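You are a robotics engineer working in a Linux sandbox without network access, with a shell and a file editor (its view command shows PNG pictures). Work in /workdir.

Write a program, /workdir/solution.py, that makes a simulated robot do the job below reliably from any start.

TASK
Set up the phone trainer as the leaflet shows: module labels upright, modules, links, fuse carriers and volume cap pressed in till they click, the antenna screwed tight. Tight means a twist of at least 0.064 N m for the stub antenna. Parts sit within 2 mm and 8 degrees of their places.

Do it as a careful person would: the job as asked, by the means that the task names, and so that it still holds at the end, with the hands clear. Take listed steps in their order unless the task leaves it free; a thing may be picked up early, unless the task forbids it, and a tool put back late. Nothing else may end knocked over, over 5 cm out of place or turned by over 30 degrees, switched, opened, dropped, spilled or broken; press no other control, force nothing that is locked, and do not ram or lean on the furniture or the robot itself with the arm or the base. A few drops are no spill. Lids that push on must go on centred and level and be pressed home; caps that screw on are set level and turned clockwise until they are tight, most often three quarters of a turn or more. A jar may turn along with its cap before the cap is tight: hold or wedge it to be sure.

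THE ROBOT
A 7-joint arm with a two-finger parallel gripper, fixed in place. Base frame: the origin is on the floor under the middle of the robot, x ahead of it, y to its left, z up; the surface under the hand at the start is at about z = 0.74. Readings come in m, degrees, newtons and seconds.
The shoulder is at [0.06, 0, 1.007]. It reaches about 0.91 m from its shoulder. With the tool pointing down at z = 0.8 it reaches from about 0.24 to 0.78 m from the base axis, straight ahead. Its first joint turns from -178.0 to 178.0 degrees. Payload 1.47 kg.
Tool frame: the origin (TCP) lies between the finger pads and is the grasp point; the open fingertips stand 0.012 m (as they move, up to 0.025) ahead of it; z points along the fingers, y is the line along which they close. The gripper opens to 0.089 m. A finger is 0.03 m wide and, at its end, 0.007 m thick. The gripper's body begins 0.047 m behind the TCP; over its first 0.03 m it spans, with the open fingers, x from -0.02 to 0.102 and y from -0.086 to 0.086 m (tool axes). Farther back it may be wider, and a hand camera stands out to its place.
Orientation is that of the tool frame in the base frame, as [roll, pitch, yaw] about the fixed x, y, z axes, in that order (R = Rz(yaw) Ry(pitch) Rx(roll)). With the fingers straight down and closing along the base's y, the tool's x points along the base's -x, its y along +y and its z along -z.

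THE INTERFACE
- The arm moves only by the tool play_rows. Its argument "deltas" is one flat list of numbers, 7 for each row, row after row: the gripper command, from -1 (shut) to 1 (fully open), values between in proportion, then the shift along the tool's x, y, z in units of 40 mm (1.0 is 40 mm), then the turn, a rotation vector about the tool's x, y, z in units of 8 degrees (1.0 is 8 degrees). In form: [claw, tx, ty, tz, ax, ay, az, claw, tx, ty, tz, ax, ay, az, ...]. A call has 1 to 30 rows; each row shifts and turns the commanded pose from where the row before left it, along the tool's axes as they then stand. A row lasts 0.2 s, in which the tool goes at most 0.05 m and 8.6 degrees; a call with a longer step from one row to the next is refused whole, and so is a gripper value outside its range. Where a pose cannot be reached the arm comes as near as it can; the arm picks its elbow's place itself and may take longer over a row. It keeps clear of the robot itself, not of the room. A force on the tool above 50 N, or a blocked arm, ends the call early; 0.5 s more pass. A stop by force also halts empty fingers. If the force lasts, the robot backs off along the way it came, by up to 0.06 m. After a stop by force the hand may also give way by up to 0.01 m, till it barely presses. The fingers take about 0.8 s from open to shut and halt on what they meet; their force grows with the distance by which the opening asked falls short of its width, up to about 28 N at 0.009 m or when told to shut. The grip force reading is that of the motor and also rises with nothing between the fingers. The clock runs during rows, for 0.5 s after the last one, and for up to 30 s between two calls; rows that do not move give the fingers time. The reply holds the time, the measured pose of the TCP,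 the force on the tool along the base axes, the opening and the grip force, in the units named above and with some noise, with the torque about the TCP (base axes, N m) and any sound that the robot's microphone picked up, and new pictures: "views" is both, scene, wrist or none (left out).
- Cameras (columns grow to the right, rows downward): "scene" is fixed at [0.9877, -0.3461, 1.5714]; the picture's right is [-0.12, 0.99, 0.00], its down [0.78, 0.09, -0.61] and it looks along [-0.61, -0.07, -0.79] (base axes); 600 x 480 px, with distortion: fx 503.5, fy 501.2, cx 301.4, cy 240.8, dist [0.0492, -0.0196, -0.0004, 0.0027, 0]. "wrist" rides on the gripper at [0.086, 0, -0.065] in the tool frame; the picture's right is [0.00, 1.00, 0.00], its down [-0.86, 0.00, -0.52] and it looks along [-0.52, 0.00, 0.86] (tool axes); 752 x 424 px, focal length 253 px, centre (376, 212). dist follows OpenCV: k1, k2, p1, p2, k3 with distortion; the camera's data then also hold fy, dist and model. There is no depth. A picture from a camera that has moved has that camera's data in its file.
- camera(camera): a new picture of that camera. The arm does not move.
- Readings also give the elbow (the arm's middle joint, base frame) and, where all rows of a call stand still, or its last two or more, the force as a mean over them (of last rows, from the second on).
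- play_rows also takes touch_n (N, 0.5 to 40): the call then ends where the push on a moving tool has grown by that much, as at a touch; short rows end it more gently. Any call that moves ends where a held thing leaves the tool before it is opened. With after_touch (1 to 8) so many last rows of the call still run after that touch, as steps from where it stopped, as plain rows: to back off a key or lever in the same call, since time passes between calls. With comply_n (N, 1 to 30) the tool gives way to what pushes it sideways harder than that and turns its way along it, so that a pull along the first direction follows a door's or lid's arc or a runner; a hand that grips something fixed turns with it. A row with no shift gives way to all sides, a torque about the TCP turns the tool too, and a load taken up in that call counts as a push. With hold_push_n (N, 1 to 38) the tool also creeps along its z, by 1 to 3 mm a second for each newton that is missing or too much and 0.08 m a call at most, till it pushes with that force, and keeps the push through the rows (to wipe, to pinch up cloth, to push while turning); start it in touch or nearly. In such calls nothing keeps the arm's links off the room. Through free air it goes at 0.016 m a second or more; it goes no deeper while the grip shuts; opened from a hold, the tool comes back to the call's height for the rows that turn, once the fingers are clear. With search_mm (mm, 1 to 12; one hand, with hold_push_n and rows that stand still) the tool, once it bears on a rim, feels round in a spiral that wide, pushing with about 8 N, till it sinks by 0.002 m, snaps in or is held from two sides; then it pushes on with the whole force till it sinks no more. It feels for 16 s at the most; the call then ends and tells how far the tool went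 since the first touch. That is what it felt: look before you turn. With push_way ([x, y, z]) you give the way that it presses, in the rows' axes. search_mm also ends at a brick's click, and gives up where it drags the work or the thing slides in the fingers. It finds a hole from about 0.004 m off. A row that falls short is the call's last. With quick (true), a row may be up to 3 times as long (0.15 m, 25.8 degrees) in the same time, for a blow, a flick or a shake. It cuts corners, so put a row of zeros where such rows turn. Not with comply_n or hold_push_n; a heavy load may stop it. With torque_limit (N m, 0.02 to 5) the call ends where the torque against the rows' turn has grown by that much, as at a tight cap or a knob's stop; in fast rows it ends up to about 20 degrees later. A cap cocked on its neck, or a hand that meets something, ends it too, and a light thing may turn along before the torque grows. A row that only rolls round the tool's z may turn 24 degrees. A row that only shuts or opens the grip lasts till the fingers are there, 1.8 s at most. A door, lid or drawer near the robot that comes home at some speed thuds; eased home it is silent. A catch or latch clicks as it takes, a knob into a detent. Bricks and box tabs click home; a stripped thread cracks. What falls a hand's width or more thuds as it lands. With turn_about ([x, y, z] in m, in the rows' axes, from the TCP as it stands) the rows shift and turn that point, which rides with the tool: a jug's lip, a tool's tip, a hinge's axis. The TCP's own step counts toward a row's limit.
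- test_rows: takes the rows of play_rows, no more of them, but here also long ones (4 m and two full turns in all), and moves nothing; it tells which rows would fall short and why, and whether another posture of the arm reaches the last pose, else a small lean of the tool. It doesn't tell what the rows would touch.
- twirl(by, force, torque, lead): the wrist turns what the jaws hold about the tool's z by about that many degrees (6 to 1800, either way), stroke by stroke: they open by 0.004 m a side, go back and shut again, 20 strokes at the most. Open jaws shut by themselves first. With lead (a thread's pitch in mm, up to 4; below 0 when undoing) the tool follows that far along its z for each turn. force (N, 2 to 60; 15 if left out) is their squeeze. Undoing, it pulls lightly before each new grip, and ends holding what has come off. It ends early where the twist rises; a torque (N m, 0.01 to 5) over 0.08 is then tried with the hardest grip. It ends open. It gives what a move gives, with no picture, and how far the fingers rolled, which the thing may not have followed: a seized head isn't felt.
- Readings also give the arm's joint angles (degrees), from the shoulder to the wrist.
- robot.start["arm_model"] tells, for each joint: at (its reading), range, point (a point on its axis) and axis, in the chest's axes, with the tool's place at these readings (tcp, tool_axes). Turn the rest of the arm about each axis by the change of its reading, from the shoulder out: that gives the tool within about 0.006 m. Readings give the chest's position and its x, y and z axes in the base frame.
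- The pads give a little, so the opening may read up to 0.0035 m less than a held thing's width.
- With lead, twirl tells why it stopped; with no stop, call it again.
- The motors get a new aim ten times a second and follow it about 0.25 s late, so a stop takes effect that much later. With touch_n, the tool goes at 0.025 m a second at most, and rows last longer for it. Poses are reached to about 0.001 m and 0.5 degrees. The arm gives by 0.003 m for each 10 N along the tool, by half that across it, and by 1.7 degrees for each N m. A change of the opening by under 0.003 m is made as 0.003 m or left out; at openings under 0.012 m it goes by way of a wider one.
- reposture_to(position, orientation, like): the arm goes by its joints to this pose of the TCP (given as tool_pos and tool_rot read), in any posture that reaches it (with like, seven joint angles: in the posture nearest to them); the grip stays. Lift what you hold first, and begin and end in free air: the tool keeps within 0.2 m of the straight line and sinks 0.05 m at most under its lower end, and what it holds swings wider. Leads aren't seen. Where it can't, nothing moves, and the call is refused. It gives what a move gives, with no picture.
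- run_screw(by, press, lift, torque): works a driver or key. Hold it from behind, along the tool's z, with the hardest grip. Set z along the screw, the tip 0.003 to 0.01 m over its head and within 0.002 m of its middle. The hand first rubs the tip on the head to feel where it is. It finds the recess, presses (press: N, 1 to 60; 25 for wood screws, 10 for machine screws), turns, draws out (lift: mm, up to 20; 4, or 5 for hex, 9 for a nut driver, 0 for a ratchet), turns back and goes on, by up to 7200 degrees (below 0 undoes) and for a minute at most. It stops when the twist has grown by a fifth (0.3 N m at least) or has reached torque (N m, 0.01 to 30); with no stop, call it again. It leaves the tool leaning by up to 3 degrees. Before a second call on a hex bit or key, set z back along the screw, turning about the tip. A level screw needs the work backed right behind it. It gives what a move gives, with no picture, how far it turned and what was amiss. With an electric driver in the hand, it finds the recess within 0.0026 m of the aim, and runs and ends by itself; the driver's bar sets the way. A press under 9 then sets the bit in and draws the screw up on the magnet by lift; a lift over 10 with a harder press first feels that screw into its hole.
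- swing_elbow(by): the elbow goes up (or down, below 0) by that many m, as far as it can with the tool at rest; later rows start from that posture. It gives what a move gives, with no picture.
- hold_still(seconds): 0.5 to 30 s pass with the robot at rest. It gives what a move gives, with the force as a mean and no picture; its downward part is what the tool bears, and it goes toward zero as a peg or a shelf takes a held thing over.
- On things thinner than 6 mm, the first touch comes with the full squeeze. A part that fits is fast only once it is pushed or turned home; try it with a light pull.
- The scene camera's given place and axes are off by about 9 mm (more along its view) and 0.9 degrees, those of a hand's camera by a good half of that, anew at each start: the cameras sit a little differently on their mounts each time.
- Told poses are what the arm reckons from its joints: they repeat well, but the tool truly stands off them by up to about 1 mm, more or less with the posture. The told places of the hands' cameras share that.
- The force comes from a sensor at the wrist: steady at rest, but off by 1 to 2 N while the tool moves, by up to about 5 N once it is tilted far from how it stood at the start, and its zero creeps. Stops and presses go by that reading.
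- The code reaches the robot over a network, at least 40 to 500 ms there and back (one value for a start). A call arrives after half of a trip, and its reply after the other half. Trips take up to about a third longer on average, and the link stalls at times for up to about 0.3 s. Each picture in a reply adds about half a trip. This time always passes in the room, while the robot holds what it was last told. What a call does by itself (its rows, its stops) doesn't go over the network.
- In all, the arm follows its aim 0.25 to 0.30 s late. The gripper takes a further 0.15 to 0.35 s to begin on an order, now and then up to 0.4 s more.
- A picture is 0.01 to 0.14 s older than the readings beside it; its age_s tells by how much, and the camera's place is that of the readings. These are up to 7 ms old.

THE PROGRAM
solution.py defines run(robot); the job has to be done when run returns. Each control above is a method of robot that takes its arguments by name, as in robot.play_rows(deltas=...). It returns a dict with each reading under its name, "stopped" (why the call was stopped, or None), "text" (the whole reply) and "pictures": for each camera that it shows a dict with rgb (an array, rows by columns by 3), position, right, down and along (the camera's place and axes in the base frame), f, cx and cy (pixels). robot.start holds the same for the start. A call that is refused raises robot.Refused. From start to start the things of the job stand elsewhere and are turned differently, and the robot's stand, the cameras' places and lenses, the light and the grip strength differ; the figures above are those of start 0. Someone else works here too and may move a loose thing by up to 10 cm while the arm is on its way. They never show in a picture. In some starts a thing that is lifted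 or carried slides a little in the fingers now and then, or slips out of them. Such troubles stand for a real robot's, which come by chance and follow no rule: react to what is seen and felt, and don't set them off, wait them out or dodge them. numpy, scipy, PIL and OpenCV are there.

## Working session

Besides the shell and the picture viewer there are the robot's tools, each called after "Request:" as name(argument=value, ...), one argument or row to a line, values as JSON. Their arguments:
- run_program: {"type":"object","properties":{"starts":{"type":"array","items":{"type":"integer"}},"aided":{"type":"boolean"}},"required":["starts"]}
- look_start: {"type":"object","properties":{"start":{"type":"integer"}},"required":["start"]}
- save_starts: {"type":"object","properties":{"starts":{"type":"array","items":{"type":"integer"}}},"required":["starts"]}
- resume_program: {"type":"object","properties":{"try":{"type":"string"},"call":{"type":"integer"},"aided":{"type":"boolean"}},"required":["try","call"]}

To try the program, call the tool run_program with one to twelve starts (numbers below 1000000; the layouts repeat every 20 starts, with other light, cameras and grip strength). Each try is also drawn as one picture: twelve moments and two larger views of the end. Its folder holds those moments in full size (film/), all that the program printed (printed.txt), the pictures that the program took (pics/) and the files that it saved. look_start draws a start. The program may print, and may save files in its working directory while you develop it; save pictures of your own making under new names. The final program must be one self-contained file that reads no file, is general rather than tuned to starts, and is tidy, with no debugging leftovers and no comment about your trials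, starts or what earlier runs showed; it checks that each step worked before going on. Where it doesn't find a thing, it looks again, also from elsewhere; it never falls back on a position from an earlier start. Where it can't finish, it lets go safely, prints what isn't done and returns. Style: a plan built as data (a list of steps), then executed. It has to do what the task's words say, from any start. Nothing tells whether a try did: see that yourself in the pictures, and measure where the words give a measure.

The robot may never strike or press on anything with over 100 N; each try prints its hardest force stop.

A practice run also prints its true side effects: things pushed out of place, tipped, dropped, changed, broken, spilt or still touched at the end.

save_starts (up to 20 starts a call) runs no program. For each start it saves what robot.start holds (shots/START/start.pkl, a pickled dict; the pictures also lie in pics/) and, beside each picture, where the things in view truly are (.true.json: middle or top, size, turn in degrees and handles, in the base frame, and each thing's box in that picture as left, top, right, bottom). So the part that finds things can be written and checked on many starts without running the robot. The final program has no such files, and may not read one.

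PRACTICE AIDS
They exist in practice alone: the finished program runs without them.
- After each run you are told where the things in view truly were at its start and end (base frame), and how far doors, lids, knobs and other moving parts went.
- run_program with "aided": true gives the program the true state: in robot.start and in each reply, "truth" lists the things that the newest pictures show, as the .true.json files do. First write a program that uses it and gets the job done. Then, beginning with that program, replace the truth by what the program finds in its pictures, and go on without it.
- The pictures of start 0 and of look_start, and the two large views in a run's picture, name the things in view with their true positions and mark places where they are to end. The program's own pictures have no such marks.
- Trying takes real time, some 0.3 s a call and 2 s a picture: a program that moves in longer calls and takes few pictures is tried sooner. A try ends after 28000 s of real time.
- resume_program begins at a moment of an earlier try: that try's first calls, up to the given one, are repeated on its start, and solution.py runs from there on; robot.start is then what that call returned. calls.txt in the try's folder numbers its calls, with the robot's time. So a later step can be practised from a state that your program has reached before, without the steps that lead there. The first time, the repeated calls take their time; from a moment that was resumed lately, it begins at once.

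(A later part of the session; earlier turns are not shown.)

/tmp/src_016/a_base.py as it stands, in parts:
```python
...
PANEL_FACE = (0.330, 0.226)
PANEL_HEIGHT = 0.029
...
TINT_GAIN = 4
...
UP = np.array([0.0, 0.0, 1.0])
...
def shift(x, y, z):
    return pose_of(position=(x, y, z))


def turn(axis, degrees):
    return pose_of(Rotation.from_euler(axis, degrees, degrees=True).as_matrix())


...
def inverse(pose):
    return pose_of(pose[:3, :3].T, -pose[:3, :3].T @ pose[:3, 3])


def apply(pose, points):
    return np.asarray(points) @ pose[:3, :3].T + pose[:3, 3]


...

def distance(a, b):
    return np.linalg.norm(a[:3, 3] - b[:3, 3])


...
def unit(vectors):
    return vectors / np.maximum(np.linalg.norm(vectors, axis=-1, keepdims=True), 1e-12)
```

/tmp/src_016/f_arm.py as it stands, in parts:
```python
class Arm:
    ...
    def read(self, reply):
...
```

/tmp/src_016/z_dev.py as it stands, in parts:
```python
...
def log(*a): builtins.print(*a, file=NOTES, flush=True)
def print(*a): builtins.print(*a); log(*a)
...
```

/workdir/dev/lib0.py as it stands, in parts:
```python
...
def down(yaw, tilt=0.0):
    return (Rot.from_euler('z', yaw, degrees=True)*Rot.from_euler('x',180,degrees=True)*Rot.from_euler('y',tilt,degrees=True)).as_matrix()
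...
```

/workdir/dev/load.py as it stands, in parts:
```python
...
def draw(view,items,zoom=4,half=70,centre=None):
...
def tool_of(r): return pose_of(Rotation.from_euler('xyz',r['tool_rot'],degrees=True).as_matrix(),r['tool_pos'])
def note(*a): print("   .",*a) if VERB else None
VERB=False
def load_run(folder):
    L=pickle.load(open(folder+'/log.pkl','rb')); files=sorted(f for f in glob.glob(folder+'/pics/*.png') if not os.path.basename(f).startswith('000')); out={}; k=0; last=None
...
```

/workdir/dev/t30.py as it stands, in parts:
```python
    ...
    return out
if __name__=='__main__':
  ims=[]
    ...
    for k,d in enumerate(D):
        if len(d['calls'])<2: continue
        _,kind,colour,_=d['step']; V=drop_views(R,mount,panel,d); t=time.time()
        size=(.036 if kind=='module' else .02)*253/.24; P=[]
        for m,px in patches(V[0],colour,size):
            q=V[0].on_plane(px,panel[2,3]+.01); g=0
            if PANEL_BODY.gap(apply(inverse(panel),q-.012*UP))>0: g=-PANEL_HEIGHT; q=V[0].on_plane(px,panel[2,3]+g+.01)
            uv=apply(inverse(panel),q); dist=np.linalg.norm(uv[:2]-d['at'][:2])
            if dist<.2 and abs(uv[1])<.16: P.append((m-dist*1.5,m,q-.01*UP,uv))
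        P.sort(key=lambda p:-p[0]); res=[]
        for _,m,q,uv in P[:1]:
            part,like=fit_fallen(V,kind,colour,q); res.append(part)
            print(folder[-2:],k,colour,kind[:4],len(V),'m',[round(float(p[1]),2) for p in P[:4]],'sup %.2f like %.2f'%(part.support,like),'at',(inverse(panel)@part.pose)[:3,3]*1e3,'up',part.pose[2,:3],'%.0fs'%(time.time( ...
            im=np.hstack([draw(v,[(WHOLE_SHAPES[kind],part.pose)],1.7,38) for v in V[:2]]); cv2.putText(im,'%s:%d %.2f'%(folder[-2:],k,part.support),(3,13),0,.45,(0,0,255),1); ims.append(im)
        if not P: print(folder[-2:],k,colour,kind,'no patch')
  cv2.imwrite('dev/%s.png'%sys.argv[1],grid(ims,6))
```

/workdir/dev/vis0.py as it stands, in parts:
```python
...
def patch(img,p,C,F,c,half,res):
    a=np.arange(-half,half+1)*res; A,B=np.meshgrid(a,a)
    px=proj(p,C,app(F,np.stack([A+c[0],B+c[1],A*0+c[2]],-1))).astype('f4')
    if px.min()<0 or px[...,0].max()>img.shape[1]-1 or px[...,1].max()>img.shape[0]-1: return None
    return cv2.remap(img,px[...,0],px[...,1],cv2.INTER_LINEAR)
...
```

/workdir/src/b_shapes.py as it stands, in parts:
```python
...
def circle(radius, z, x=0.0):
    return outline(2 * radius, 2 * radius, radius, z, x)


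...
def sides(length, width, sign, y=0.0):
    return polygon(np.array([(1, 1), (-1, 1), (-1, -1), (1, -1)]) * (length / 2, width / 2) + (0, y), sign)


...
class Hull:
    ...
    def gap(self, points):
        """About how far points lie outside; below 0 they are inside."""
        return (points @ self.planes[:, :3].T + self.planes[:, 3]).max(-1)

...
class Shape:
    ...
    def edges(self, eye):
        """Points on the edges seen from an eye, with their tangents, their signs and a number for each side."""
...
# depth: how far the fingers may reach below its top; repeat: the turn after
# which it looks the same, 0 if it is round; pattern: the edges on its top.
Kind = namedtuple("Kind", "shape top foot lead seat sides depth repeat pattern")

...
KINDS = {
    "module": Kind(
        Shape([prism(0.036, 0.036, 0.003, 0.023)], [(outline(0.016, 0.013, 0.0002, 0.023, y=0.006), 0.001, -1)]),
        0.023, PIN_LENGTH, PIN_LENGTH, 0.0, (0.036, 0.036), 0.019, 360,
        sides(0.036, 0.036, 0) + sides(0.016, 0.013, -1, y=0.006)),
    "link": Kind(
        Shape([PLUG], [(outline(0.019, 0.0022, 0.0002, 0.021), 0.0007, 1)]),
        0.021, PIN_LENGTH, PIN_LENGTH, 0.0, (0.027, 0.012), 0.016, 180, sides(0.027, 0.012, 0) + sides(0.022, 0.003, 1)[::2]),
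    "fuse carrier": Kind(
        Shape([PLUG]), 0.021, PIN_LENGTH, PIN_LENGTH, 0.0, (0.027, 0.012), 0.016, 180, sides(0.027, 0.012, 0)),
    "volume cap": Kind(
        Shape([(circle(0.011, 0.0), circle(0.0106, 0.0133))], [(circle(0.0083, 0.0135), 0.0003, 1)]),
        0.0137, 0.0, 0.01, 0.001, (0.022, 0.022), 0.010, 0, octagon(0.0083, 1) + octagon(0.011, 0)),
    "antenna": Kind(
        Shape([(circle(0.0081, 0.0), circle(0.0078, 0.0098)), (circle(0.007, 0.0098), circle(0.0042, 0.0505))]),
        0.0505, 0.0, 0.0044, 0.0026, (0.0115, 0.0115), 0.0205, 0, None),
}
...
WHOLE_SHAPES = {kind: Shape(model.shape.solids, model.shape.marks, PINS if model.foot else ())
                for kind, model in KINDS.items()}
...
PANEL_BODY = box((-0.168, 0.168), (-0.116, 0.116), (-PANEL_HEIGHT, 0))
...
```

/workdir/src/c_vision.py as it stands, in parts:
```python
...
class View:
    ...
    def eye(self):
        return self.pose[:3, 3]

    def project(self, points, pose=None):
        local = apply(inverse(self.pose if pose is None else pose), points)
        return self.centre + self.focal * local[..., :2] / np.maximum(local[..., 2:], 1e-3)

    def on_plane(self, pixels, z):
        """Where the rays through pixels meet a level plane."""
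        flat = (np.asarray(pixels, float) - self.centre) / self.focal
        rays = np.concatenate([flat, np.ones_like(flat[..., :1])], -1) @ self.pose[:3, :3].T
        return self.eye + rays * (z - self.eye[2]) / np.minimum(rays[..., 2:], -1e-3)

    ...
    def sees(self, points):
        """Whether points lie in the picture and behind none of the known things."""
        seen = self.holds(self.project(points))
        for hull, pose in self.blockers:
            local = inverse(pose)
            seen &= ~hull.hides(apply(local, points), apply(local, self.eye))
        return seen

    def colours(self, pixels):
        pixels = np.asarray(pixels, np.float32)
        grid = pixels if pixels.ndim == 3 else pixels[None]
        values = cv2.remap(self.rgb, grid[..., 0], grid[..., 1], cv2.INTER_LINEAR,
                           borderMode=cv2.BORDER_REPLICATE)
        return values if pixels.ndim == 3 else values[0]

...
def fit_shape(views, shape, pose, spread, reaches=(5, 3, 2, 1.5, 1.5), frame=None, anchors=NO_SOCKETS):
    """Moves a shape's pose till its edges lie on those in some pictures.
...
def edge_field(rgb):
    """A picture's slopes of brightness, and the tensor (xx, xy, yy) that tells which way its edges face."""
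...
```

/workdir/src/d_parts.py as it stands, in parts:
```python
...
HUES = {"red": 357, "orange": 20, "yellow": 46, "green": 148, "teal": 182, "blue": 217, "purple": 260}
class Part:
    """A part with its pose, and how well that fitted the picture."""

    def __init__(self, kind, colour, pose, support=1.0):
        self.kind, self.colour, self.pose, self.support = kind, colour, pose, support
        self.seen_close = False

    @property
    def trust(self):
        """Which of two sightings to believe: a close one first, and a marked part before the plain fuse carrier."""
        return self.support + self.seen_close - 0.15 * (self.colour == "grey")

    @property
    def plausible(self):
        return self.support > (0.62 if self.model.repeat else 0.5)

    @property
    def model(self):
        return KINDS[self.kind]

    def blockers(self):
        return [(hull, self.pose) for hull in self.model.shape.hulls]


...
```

View /workdir/dev/a.png

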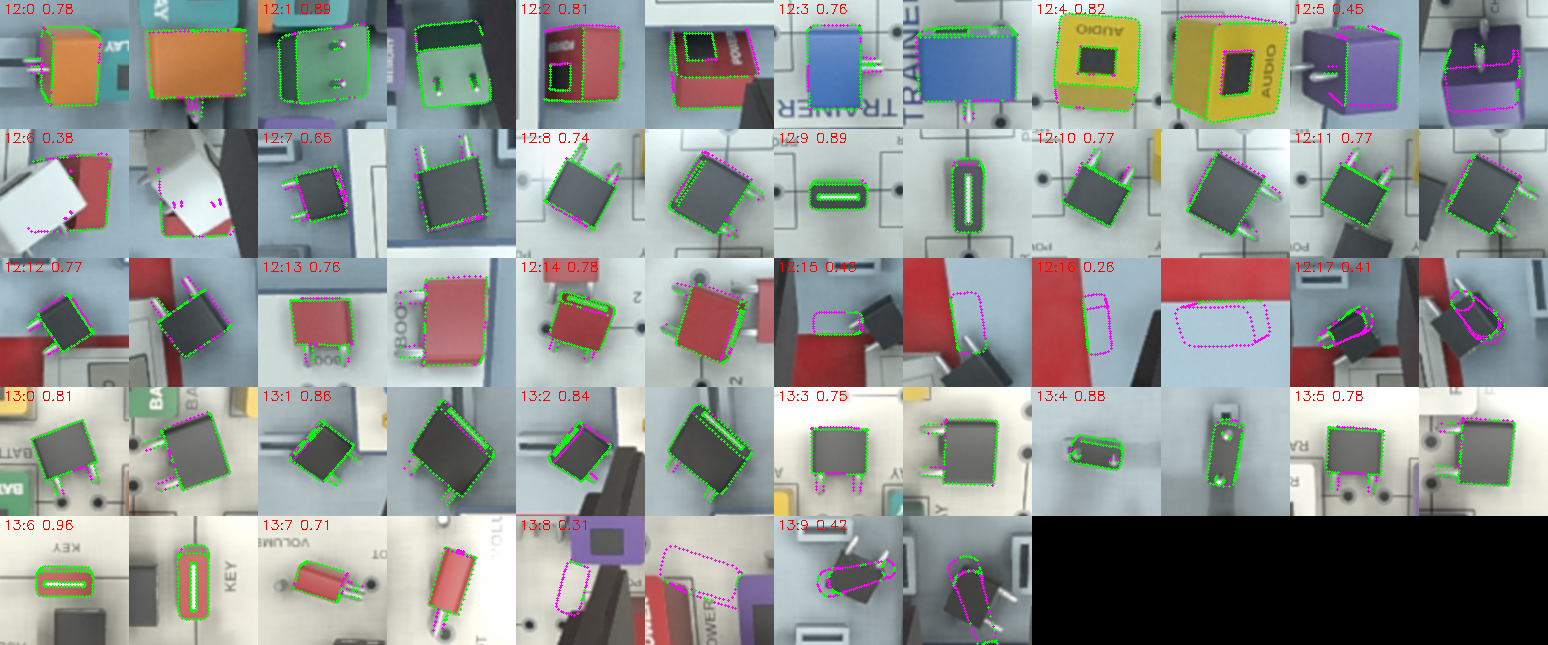

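View /workdir/dev/b.png

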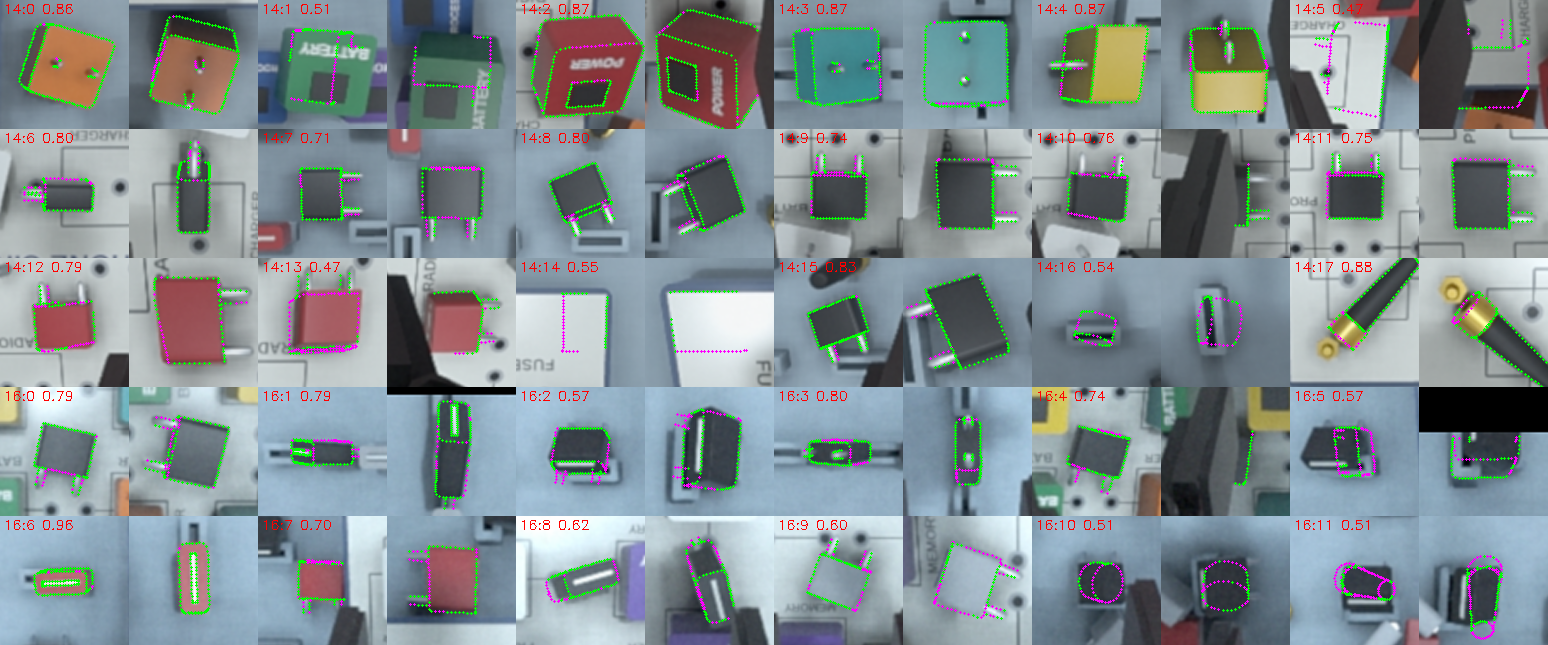

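```bash
cd /workdir && python - <<'EOF'
p='src/b_shapes.py'; s=open(p).read()
s=s.replace('''# which it looks the same, 0 if it is round; pattern: the edges on its top.
Kind = namedtuple("Kind", "shape top foot lead seat sides depth repeat pattern")''','''# which it looks the same, 0 if it is round; tilts: the angles at which it lies
# when it has tipped over; pattern: the edges on its top.
Kind = namedtuple("Kind", "shape top foot lead seat sides depth repeat tilts pattern")''')
s=s.replace("0.019, 360,\n","0.019, 360, (33, 90),\n")
s=s.replace("0.016, 180, sides(0.027, 0.012, 0) + sides","0.016, 180, (90,),\n        sides(0.027, 0.012, 0) + sides")
s=s.replace("0.016, 180, sides(0.027, 0.012, 0)),","0.016, 180, (90,), sides(0.027, 0.012, 0)),")
s=s.replace("0.010, 0, octagon","0.010, 0, (91.5,), octagon").replace("0.0205, 0, None","0.0205, 0, (94.5,), None")
open(p,'w').write(s)
p='src/d_parts.py'; s=open(p).read()
s=s.replace("        self.seen_close = False\n","        self.seen_close, self.propped = False, False\n")
s=s.replace('''    def blockers(self):''','''    @property
    def middle(self):
        return apply(self.pose, self.model.top / 2 * UP)

    @property
    def points(self):
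        return apply(self.pose, WHOLE_SHAPES[self.kind].points)

    def blockers(self):''')
open(p,'w').write(s)
p='src/a_base.py'; s=open(p).read()
s=s.replace('''def distance(a, b):''','''def tilt_of(pose):
    return np.degrees(np.arccos(np.clip(pose[2, 2], -1, 1)))


def distance(a, b):''')
open(p,'w').write(s)
EOF
cat > src/d_tumbled.py <<'EOF'
# ---------------------------------------------------------------- parts that have fallen

def contrast(colours, others):
    change = np.log((colours + 5) / (others + 5))
    return np.hypot(change.mean(-1), TINT_GAIN * change.std(-1))


def colour_map(view, colour):
    """How much each pixel looks like a patch of a colour that belongs to none of the known things."""
    levels = np.clip(view.rgb * 160 / view.white, 0, 255).astype(np.uint8)
    near, wide = (cv2.medianBlur(levels, size).astype(np.float32) for size in (7, 91))
    hue, tint, bright = cv2.split(cv2.cvtColor(near, cv2.COLOR_RGB2HSV))
    light = wide.mean(2)
    if colour in HUES:
        fitting = (np.abs((hue - HUES[colour] + 180) % 360 - 180) < 20) & (tint > 0.28)
    elif colour == "black":
        fitting = (bright < 0.55 * light) & (tint < 0.3)
    else:
        fitting = (bright > (0.35 if colour == "grey" else 0.6) * light) & (tint < 0.16)
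    likeness = np.float32(fitting * np.tanh(contrast(near, wide) / 0.3))
    for hull, pose in view.blockers:
        if hull is not PANEL_BODY:
            rim = cv2.convexHull(np.int32(np.clip(view.project(apply(pose, hull.points)), -9999, 9999)))
            cv2.fillConvexPoly(likeness, rim, 0)
            cv2.polylines(likeness, [rim], True, 0, 5)
    return likeness


def patches(view, colour, size):
    """The patches of a colour, about size pixels wide, that differ from all round them, as (merit, pixel)."""
    likeness = colour_map(view, colour)
    merit = cv2.GaussianBlur(likeness, (0, 0), size / 4) - 0.7 * cv2.GaussianBlur(likeness, (0, 0), size)
    peaks = np.argwhere((merit == cv2.dilate(merit, np.ones((int(size),) * 2))) & (merit > 0.1))[:, ::-1]
    ring, found = circle(1.0, 0.0)[:, :2], []
    for pixel in peaks:
        inside, outside = view.colours(pixel + 0.15 * size * ring), view.colours(pixel + 1.1 * size * ring)
        apart = np.percentile(contrast(np.median(inside, 0), outside), 15)
        found.append((merit[pixel[1], pixel[0]] * np.tanh(apart / 0.15), pixel))
    return [patch for patch in found if patch[0] > 0.08]


def ground_under(point, panel):
    """The point of the panel's face or of the mat that lies under a point."""
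    on_panel = np.all(np.abs(apply(inverse(panel), point)[:2]) < np.array(PANEL_FACE) / 2)
    return np.r_[point[:2], panel[2, 3] - (0 if on_panel else PANEL_HEIGHT)]


def rests_of(kind):
    """The turns at which a part can rest on a level top, from upright to upside down."""
    tipped = [turn("x", tilt) @ turn("z", roll)
              for tilt in KINDS[kind].tilts for roll in range(0, 360, 90 if tilt > 45 else 180)]
    return [np.eye(4), *tipped, turn("x", 180)]


def rested(kind, rotation, place):
    """The pose of a part that is turned so and rests on a place, under its middle."""
    part = Part(kind, None, rotation)
    return shift(*(place - (*part.middle[:2], part.points[:, 2].min()))) @ rotation


class Search:
    """Rates poses of a part by the edges and the colour that several views show there."""

    STEPS = np.arange(-0.009, 0.0091, 0.003)

    def __init__(self, views, kind, colour):
        self.views, self.shape = views, WHOLE_SHAPES[kind]
        self.fields = [cv2.GaussianBlur(np.dstack(edge_field(view.rgb)[1]), (0, 0), 1.5) for view in views]
        self.likenesses = [colour_map(view, colour) for view in views]
        self.inner = 0.75 * self.shape.hulls[-1].points[::9] + 0.125 * KINDS[kind].top * UP

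    @staticmethod
    def sampled(image, view, points, offsets):
        """An image's values at some points, for each of some small shifts."""
        middle = points.mean(0)
        pixels = view.project(points) + (view.project(middle + offsets) - view.project(middle))[:, None]
        return cv2.remap(image, np.float32(pixels), None, cv2.INTER_LINEAR)

    def middle(self, line):
        """The point near a line of sight at which the views agree on the colour."""
        points = line[:, None] + [(x, y, 0) for x in self.STEPS for y in self.STEPS]
        merit = sum(cv2.remap(cv2.GaussianBlur(likeness, (0, 0), 10), np.float32(view.project(points)), None, cv2.INTER_LINEAR)
                    for view, likeness in zip(self.views, self.likenesses))
        return points.reshape(-1, 3)[merit.argmax()]

    def rated(self, pose, offsets):
        """The merit of the best of some shifts of a pose, and the shifted pose."""
        merit = np.zeros(len(offsets))
        for view, field, likeness in zip(self.views, self.fields, self.likenesses):
            points, tangents = (values[::2] for values in self.shape.edges(apply(inverse(pose), view.eye))[:2])
            ny, nx = unit(view.project(apply(pose, points + 0.0005 * tangents)) - view.project(apply(pose, points))).T
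            across = self.sampled(field, view, apply(pose, points), offsets) * np.c_[nx * nx, -2 * nx * ny, ny * ny]
            merit += across.sum(2).mean(1) + 0.3 * self.sampled(likeness, view, apply(pose, self.inner), offsets).mean(1)
        return merit.max(), shift(*offsets[merit.argmax()]) @ pose

    def best(self, poses, heights, spread):
        """The best fit, as (pose, support), that begins near one of many poses."""
        offsets = np.array(list(itertools.product(self.STEPS, self.STEPS, heights)))
        starts = sorted((self.rated(pose, offsets) for pose in poses), key=lambda start: -start[0])
        fits = [fit_shape(self.views, self.shape, pose, spread, (4, 3, 2, 1.5), np.eye(4)) for _, pose in starts[:14]]
        return max(fits, key=lambda fit: fit[1])


def fit_fallen(views, kind, colour, line, panel):
    """The part that lies on a line of sight: at rest on the panel or the mat, or else propped on something."""
    model, search = KINDS[kind], Search(views, kind, colour)
    middle, yaws = search.middle(line), [turn("z", yaw) for yaw in range(0, 360, 15)]
    resting = [rested(kind, yaw @ rest, ground_under(middle, panel)) for rest in rests_of(kind) for yaw in yaws]
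    propped = [shift(*middle) @ yaw @ turn("x", tilt) @ turn("z", roll) @ shift(0, 0, -model.top / 2) for yaw in yaws
               for tilt in range(0, 181, 30) for roll in range(0, model.repeat if model.repeat and tilt % 180 else 1, 45)]
    at_rest = search.best(resting, (0,), (0.004, 0.004, 0.0005, 0.3, 0.3, 10))
    askew = search.best(propped, (-0.006, 0, 0.006), (0.004, 0.004, 0.004, 10, 10, 10))
    note("fallen", round(at_rest[1], 2), at_rest[0][2, :3], round(askew[1], 2), askew[0][2, :3], apply(inverse(panel), middle) * 1e3)
    propped = askew[1] > at_rest[1] + 0.08
    part = Part(kind, colour, *(askew if propped else at_rest))
    part.propped = propped
    return part


EOF
python - <<'EOF'
p='/workdir/dev/t30.py'; s=open(p).read()
a=s.index("        for m,px in patches"); b=s.index("  cv2.imwrite")
s=s[:a]+'''        for m,px in patches(V[0],colour,size):
            q=V[0].on_plane(px,panel[2,3]); uv=apply(inverse(panel),q); dist=np.linalg.norm(uv[:2]-d['at'][:2])
            if dist<.2 and abs(uv[1])<.17: P.append((m-dist*1.5,m,px,uv))
        P.sort(key=lambda p:-p[0])
        for _,m,px,uv in P[:3 if colour in ('grey','white') or kind in ('antenna','volume cap') else 1]:
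            line=np.array([V[0].on_plane(px,panel[2,3]+h) for h in np.arange(-.025,.045,.003)])
            part=fit_fallen(V,kind,colour,line,panel)
            print(folder[-2:],k,colour,kind[:4],len(V),'m',round(float(m),2),len(P),'%.2f %.2f'%(N[0],N[2]),'PROP' if part.propped else '','%.0fs'%(time.time()-t),flush=True)
            im=np.hstack([draw(v,[(WHOLE_SHAPES[kind],part.pose)],1.5,38) for v in V[:2]]); cv2.putText(im,'%s:%d %.2f %s'%(folder[-2:],k,part.support,'P'*int(part.propped)),(3,13),0,.45,(0,0,255),1); ims.append(im)
            if part.support>.65: break
        if not P: print(folder[-2:],k,colour,kind,'no patch')
'''+s[b:].replace('ims,6','ims,7')
s=s.replace("if __name__","def note(*a):\n    global N; N=a[1:]\nif __name__")
open(p,'w').write(s)
EOF
export OMP_NUM_THREADS=1 OPENBLAS_NUM_THREADS=1; python dev/t30.py a runs/017_start12 runs/018_start13 > /tmp/a.txt 2>&1 & python dev/t30.py b runs/017_start14 runs/018_start16 > /tmp/b.txt 2>&1; wait; cat /tmp/a.txt /tmp/b.txt | sed 's/  */ /g' | grep -v "black link\|red link" | paste - - -
```

```text
12 0 orange modu 2 m 0.69 4 0.58 0.79 PROP 4s	12 1 green modu 3 m 0.66 1 0.86 0.89 6s	12 2 red modu 3 m 0.8 3 0.43 0.81 PROP 6s
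12 3 blue modu 3 m 0.79 1 0.75 0.75 6s	12 4 yellow modu 3 m 0.66 2 0.82 0.82 6s	12 5 purple modu 3 m 0.81 1 0.47 0.86 PROP 6s
12 6 white modu 3 m 0.52 16 0.34 0.43 PROP 6s	12 6 white modu 3 m 0.43 16 0.32 0.52 PROP 12s	12 6 white modu 3 m 0.36 16 0.44 0.46 18s
12 15 grey fuse 3 m 0.68 39 0.69 0.59 3s	12 16 grey fuse 3 m 0.66 22 0.83 0.78 3s	12 17 black ante 3 m 0.8 19 0.35 0.44 PROP 2s
12 17 black ante 3 m 0.71 19 0.82 0.83 4s	13 8 grey fuse 3 m 0.6 35 0.85 0.84 3s	13 9 black ante 3 m 0.81 16 0.27 0.35 2s
13 9 black ante 3 m 0.79 16 0.38 0.50 PROP 4s	13 9 black ante 3 m 0.74 16 0.53 0.77 PROP 6s	14 0 orange modu 3 m 0.83 1 0.84 0.83 6s
14 1 green modu 3 m 0.42 1 0.33 0.44 PROP 6s	14 2 red modu 3 m 0.71 3 0.87 0.87 6s	14 3 teal modu 2 m 0.82 1 0.48 0.87 PROP 4s
14 4 yellow modu 3 m 0.82 1 0.84 0.86 6s	14 5 white modu 3 m 0.55 14 0.33 0.48 PROP 6s	14 5 white modu 3 m 0.49 14 0.33 0.46 PROP 12s
14 5 white modu 3 m 0.32 14 0.79 0.26 18s	14 14 grey fuse 2 m 0.53 42 0.44 0.72 PROP 2s	14 15 grey fuse 3 m 0.69 33 0.54 0.83 PROP 3s
14 16 black volu 2 m 0.23 7 0.44 0.54 PROP 1s	14 16 black volu 2 m 0.28 7 0.44 0.76 PROP 2s	14 17 black ante 3 m 0.73 15 0.87 0.88 2s
16 8 grey fuse 3 m 0.65 33 0.58 0.59 3s	16 8 grey fuse 3 m 0.63 33 0.69 0.86 PROP 6s	16 9 grey fuse 3 m 0.62 35 0.70 0.47 3s
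16 10 black volu 3 m 0.81 5 0.52 0.53 2s	16 10 black volu 3 m 0.78 5 0.45 0.57 PROP 3s	16 10 black volu 3 m 0.81 5 0.48 0.00 4s
16 11 black ante 3 m 0.81 11 0.41 0.53 PROP 2s	16 11 black ante 3 m 0.64 11 0.39 0.56 PROP 4s	16 11 black ante 3 m 0.68 11 0.72 0.71 6s
```

View /workdir/dev/a.png

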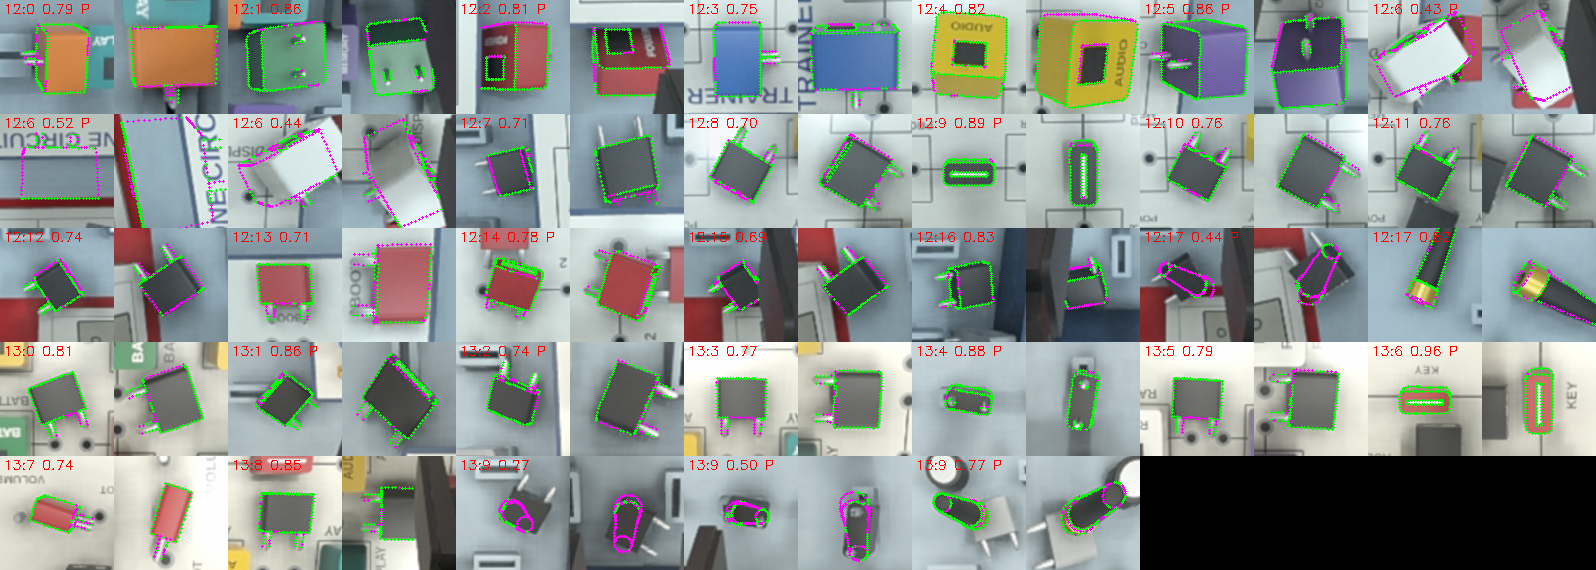

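View /workdir/dev/b.png

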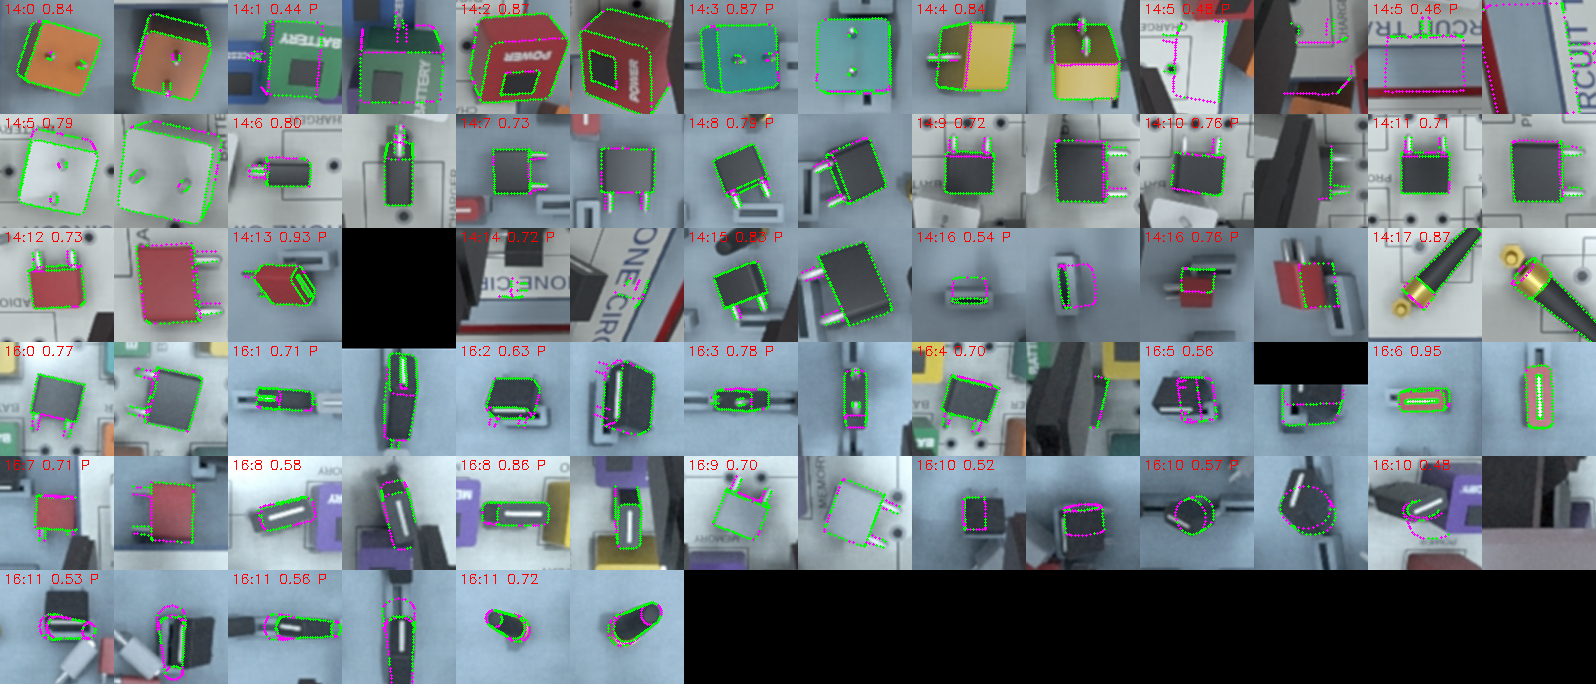

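```bash
cd /workdir && python - <<'EOF'
p='src/d_tumbled.py'; s=open(p).read()
old=s[s.index("def patches("):s.index("def ground_under")]
s=s.replace(old,'''def patches(view, colour, size):
    """The patches of a colour, about size pixels wide, that have a sharp border all round, as (merit, pixel)."""
    likeness = colour_map(view, colour)
    merit = cv2.GaussianBlur(likeness, (0, 0), size / 4) - 0.7 * cv2.GaussianBlur(likeness, (0, 0), size)
    peaks = np.argwhere((merit == cv2.dilate(merit, np.ones((int(size),) * 2))) & (merit > 0.1))
    spokes, found = np.arange(1.1 * size)[:, None, None] * circle(1.0, 0.0)[:, :2], []
    for y, x in peaks:
        rays = view.colours(spokes + (x, y))
        inside = np.median(rays[:int(0.2 * size)], (0, 1))
        border = np.minimum(contrast(rays[3:], rays[:-3]).max(0), 1.5 * contrast(inside, np.median(rays[-7:], 0)))
        found.append((merit[y, x] * np.tanh(np.percentile(border, 20) / 0.25), np.array([x, y])))
    return [patch for patch in found if patch[0] > 0.08]


''')
s=s.replace("(0.35 if colour == \"grey\" else 0.6)","(0.42 if colour == \"grey\" else 0.6)")
old=s[s.index("    def best(self, poses"):]
s=s.replace(old,'''    def best(self, poses, heights, spread):
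        """The best fits, as (pose, support), that begin near some of many poses."""
        offsets = np.array(list(itertools.product(self.STEPS, self.STEPS, heights)))
        starts = sorted((self.rated(pose, offsets) for pose in poses), key=lambda start: -start[0])
        return [fit_shape(self.views, self.shape, pose, spread, (4, 3, 2, 1.5), np.eye(4)) for _, pose in starts[:14]]


def fit_fallen(views, kind, colour, line, panel):
    """The part that lies on a line of sight, at rest on the panel or the mat or else propped on something; or None."""
    model, search = KINDS[kind], Search(views, kind, colour)
    middle = search.middle(np.array([point for point in line if point[2] > ground_under(point, panel)[2] + 0.004]))
    yaws = [turn("z", yaw) for yaw in range(0, 360, 15)]
    resting = [rested(kind, yaw @ rest, ground_under(middle, panel)) for rest in rests_of(kind) for yaw in yaws]
    askew = [shift(*middle) @ yaw @ turn("x", tilt) @ turn("z", roll) @ shift(0, 0, -model.top / 2) for yaw in yaws
             for tilt in range(0, 181, 30) for roll in range(0, model.repeat if model.repeat and tilt % 180 else 1, 45)]
    parts = [Part(kind, colour, *fit) for fit in search.best(resting, (0,), (0.004, 0.004, 0.0005, 0.3, 0.3, 10))]
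    parts += [Part(kind, colour, *fit, propped=True)
              for fit in search.best(askew, (-0.006, 0, 0.006), (0.004, 0.004, 0.004, 10, 10, 10))]
    note("fallen", *(max(p.support for p in parts if p.propped == k) for k in (0, 1)), apply(inverse(panel), middle) * 1e3)
    parts = [part for part in parts if part.support > 0.55 + 0.08 * part.propped
             and PANEL_BODY.gap(apply(inverse(panel) @ part.pose, model.shape.points)).min() > -0.003
             and sum(view.sees(part.middle[None])[0] for view in views) > 1]
    return max(parts, key=lambda part: part.support - 0.08 * part.propped, default=None)


''')
open(p,'w').write(s)
p='src/d_parts.py'; s=open(p).read()
s=s.replace("pose, support=1.0):","pose, support=1.0, propped=False):").replace("self.seen_close, self.propped = False, False","self.propped, self.seen_close = propped, False")
s=s.replace('"""A part with its pose, and how well that fitted the picture."""','"""A part with its pose, how well that fitted the picture, and whether it leans on something."""')
open(p,'w').write(s)
p='/workdir/dev/t30.py'; s=open(p).read()
s=s.replace("        if len(d['calls'])<2: continue\n","        if len(d['calls'])<2 or d['step'][2] not in ('grey','white'): continue\n")
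s=s.replace("(N[0],N[2]),'PROP' if part.propped else ''","(N[0],N[1]),part and part.propped").replace("            im=np.hstack","            if part is None: continue\n            im=np.hstack")
open(p,'w').write(s)
EOF
export OMP_NUM_THREADS=1 OPENBLAS_NUM_THREADS=1; python dev/t30.py a runs/017_start12 runs/018_start13 runs/017_start14 runs/018_start16 | sed 's/  */ /g'
```

```text
12 6 white modu 3 m 0.44 7 0.34 0.43 None 6s
12 6 white modu 3 m 0.41 7 0.30 0.43 None 11s
12 6 white modu 3 m 0.35 7 0.32 0.52 None 17s
12 15 grey fuse 3 m 0.63 28 0.43 0.37 None 3s
12 15 grey fuse 3 m 0.42 28 0.73 0.74 False 6s
12 16 grey fuse 3 m 0.64 14 0.84 0.79 False 3s
13 8 grey fuse 3 m 0.52 29 0.85 0.82 False 3s
14 5 white modu 3 m 0.35 10 0.33 0.48 None 6s
14 5 white modu 3 m 0.29 10 0.35 0.43 None 11s
14 5 white modu 3 m 0.14 10 0.29 0.40 None 17s
14 14 grey fuse 2 m 0.63 25 0.52 0.58 None 2s
14 14 grey fuse 2 m 0.24 25 0.69 0.67 False 4s
14 15 grey fuse 3 m 0.45 25 0.54 0.68 True 3s
16 8 grey fuse 3 m 0.53 30 0.49 0.60 None 3s
16 8 grey fuse 3 m 0.44 30 0.49 0.65 None 6s
16 8 grey fuse 3 m 0.42 30 0.56 0.49 False 9s
16 9 grey fuse 3 m 0.51 22 0.70 0.47 False 3s
```

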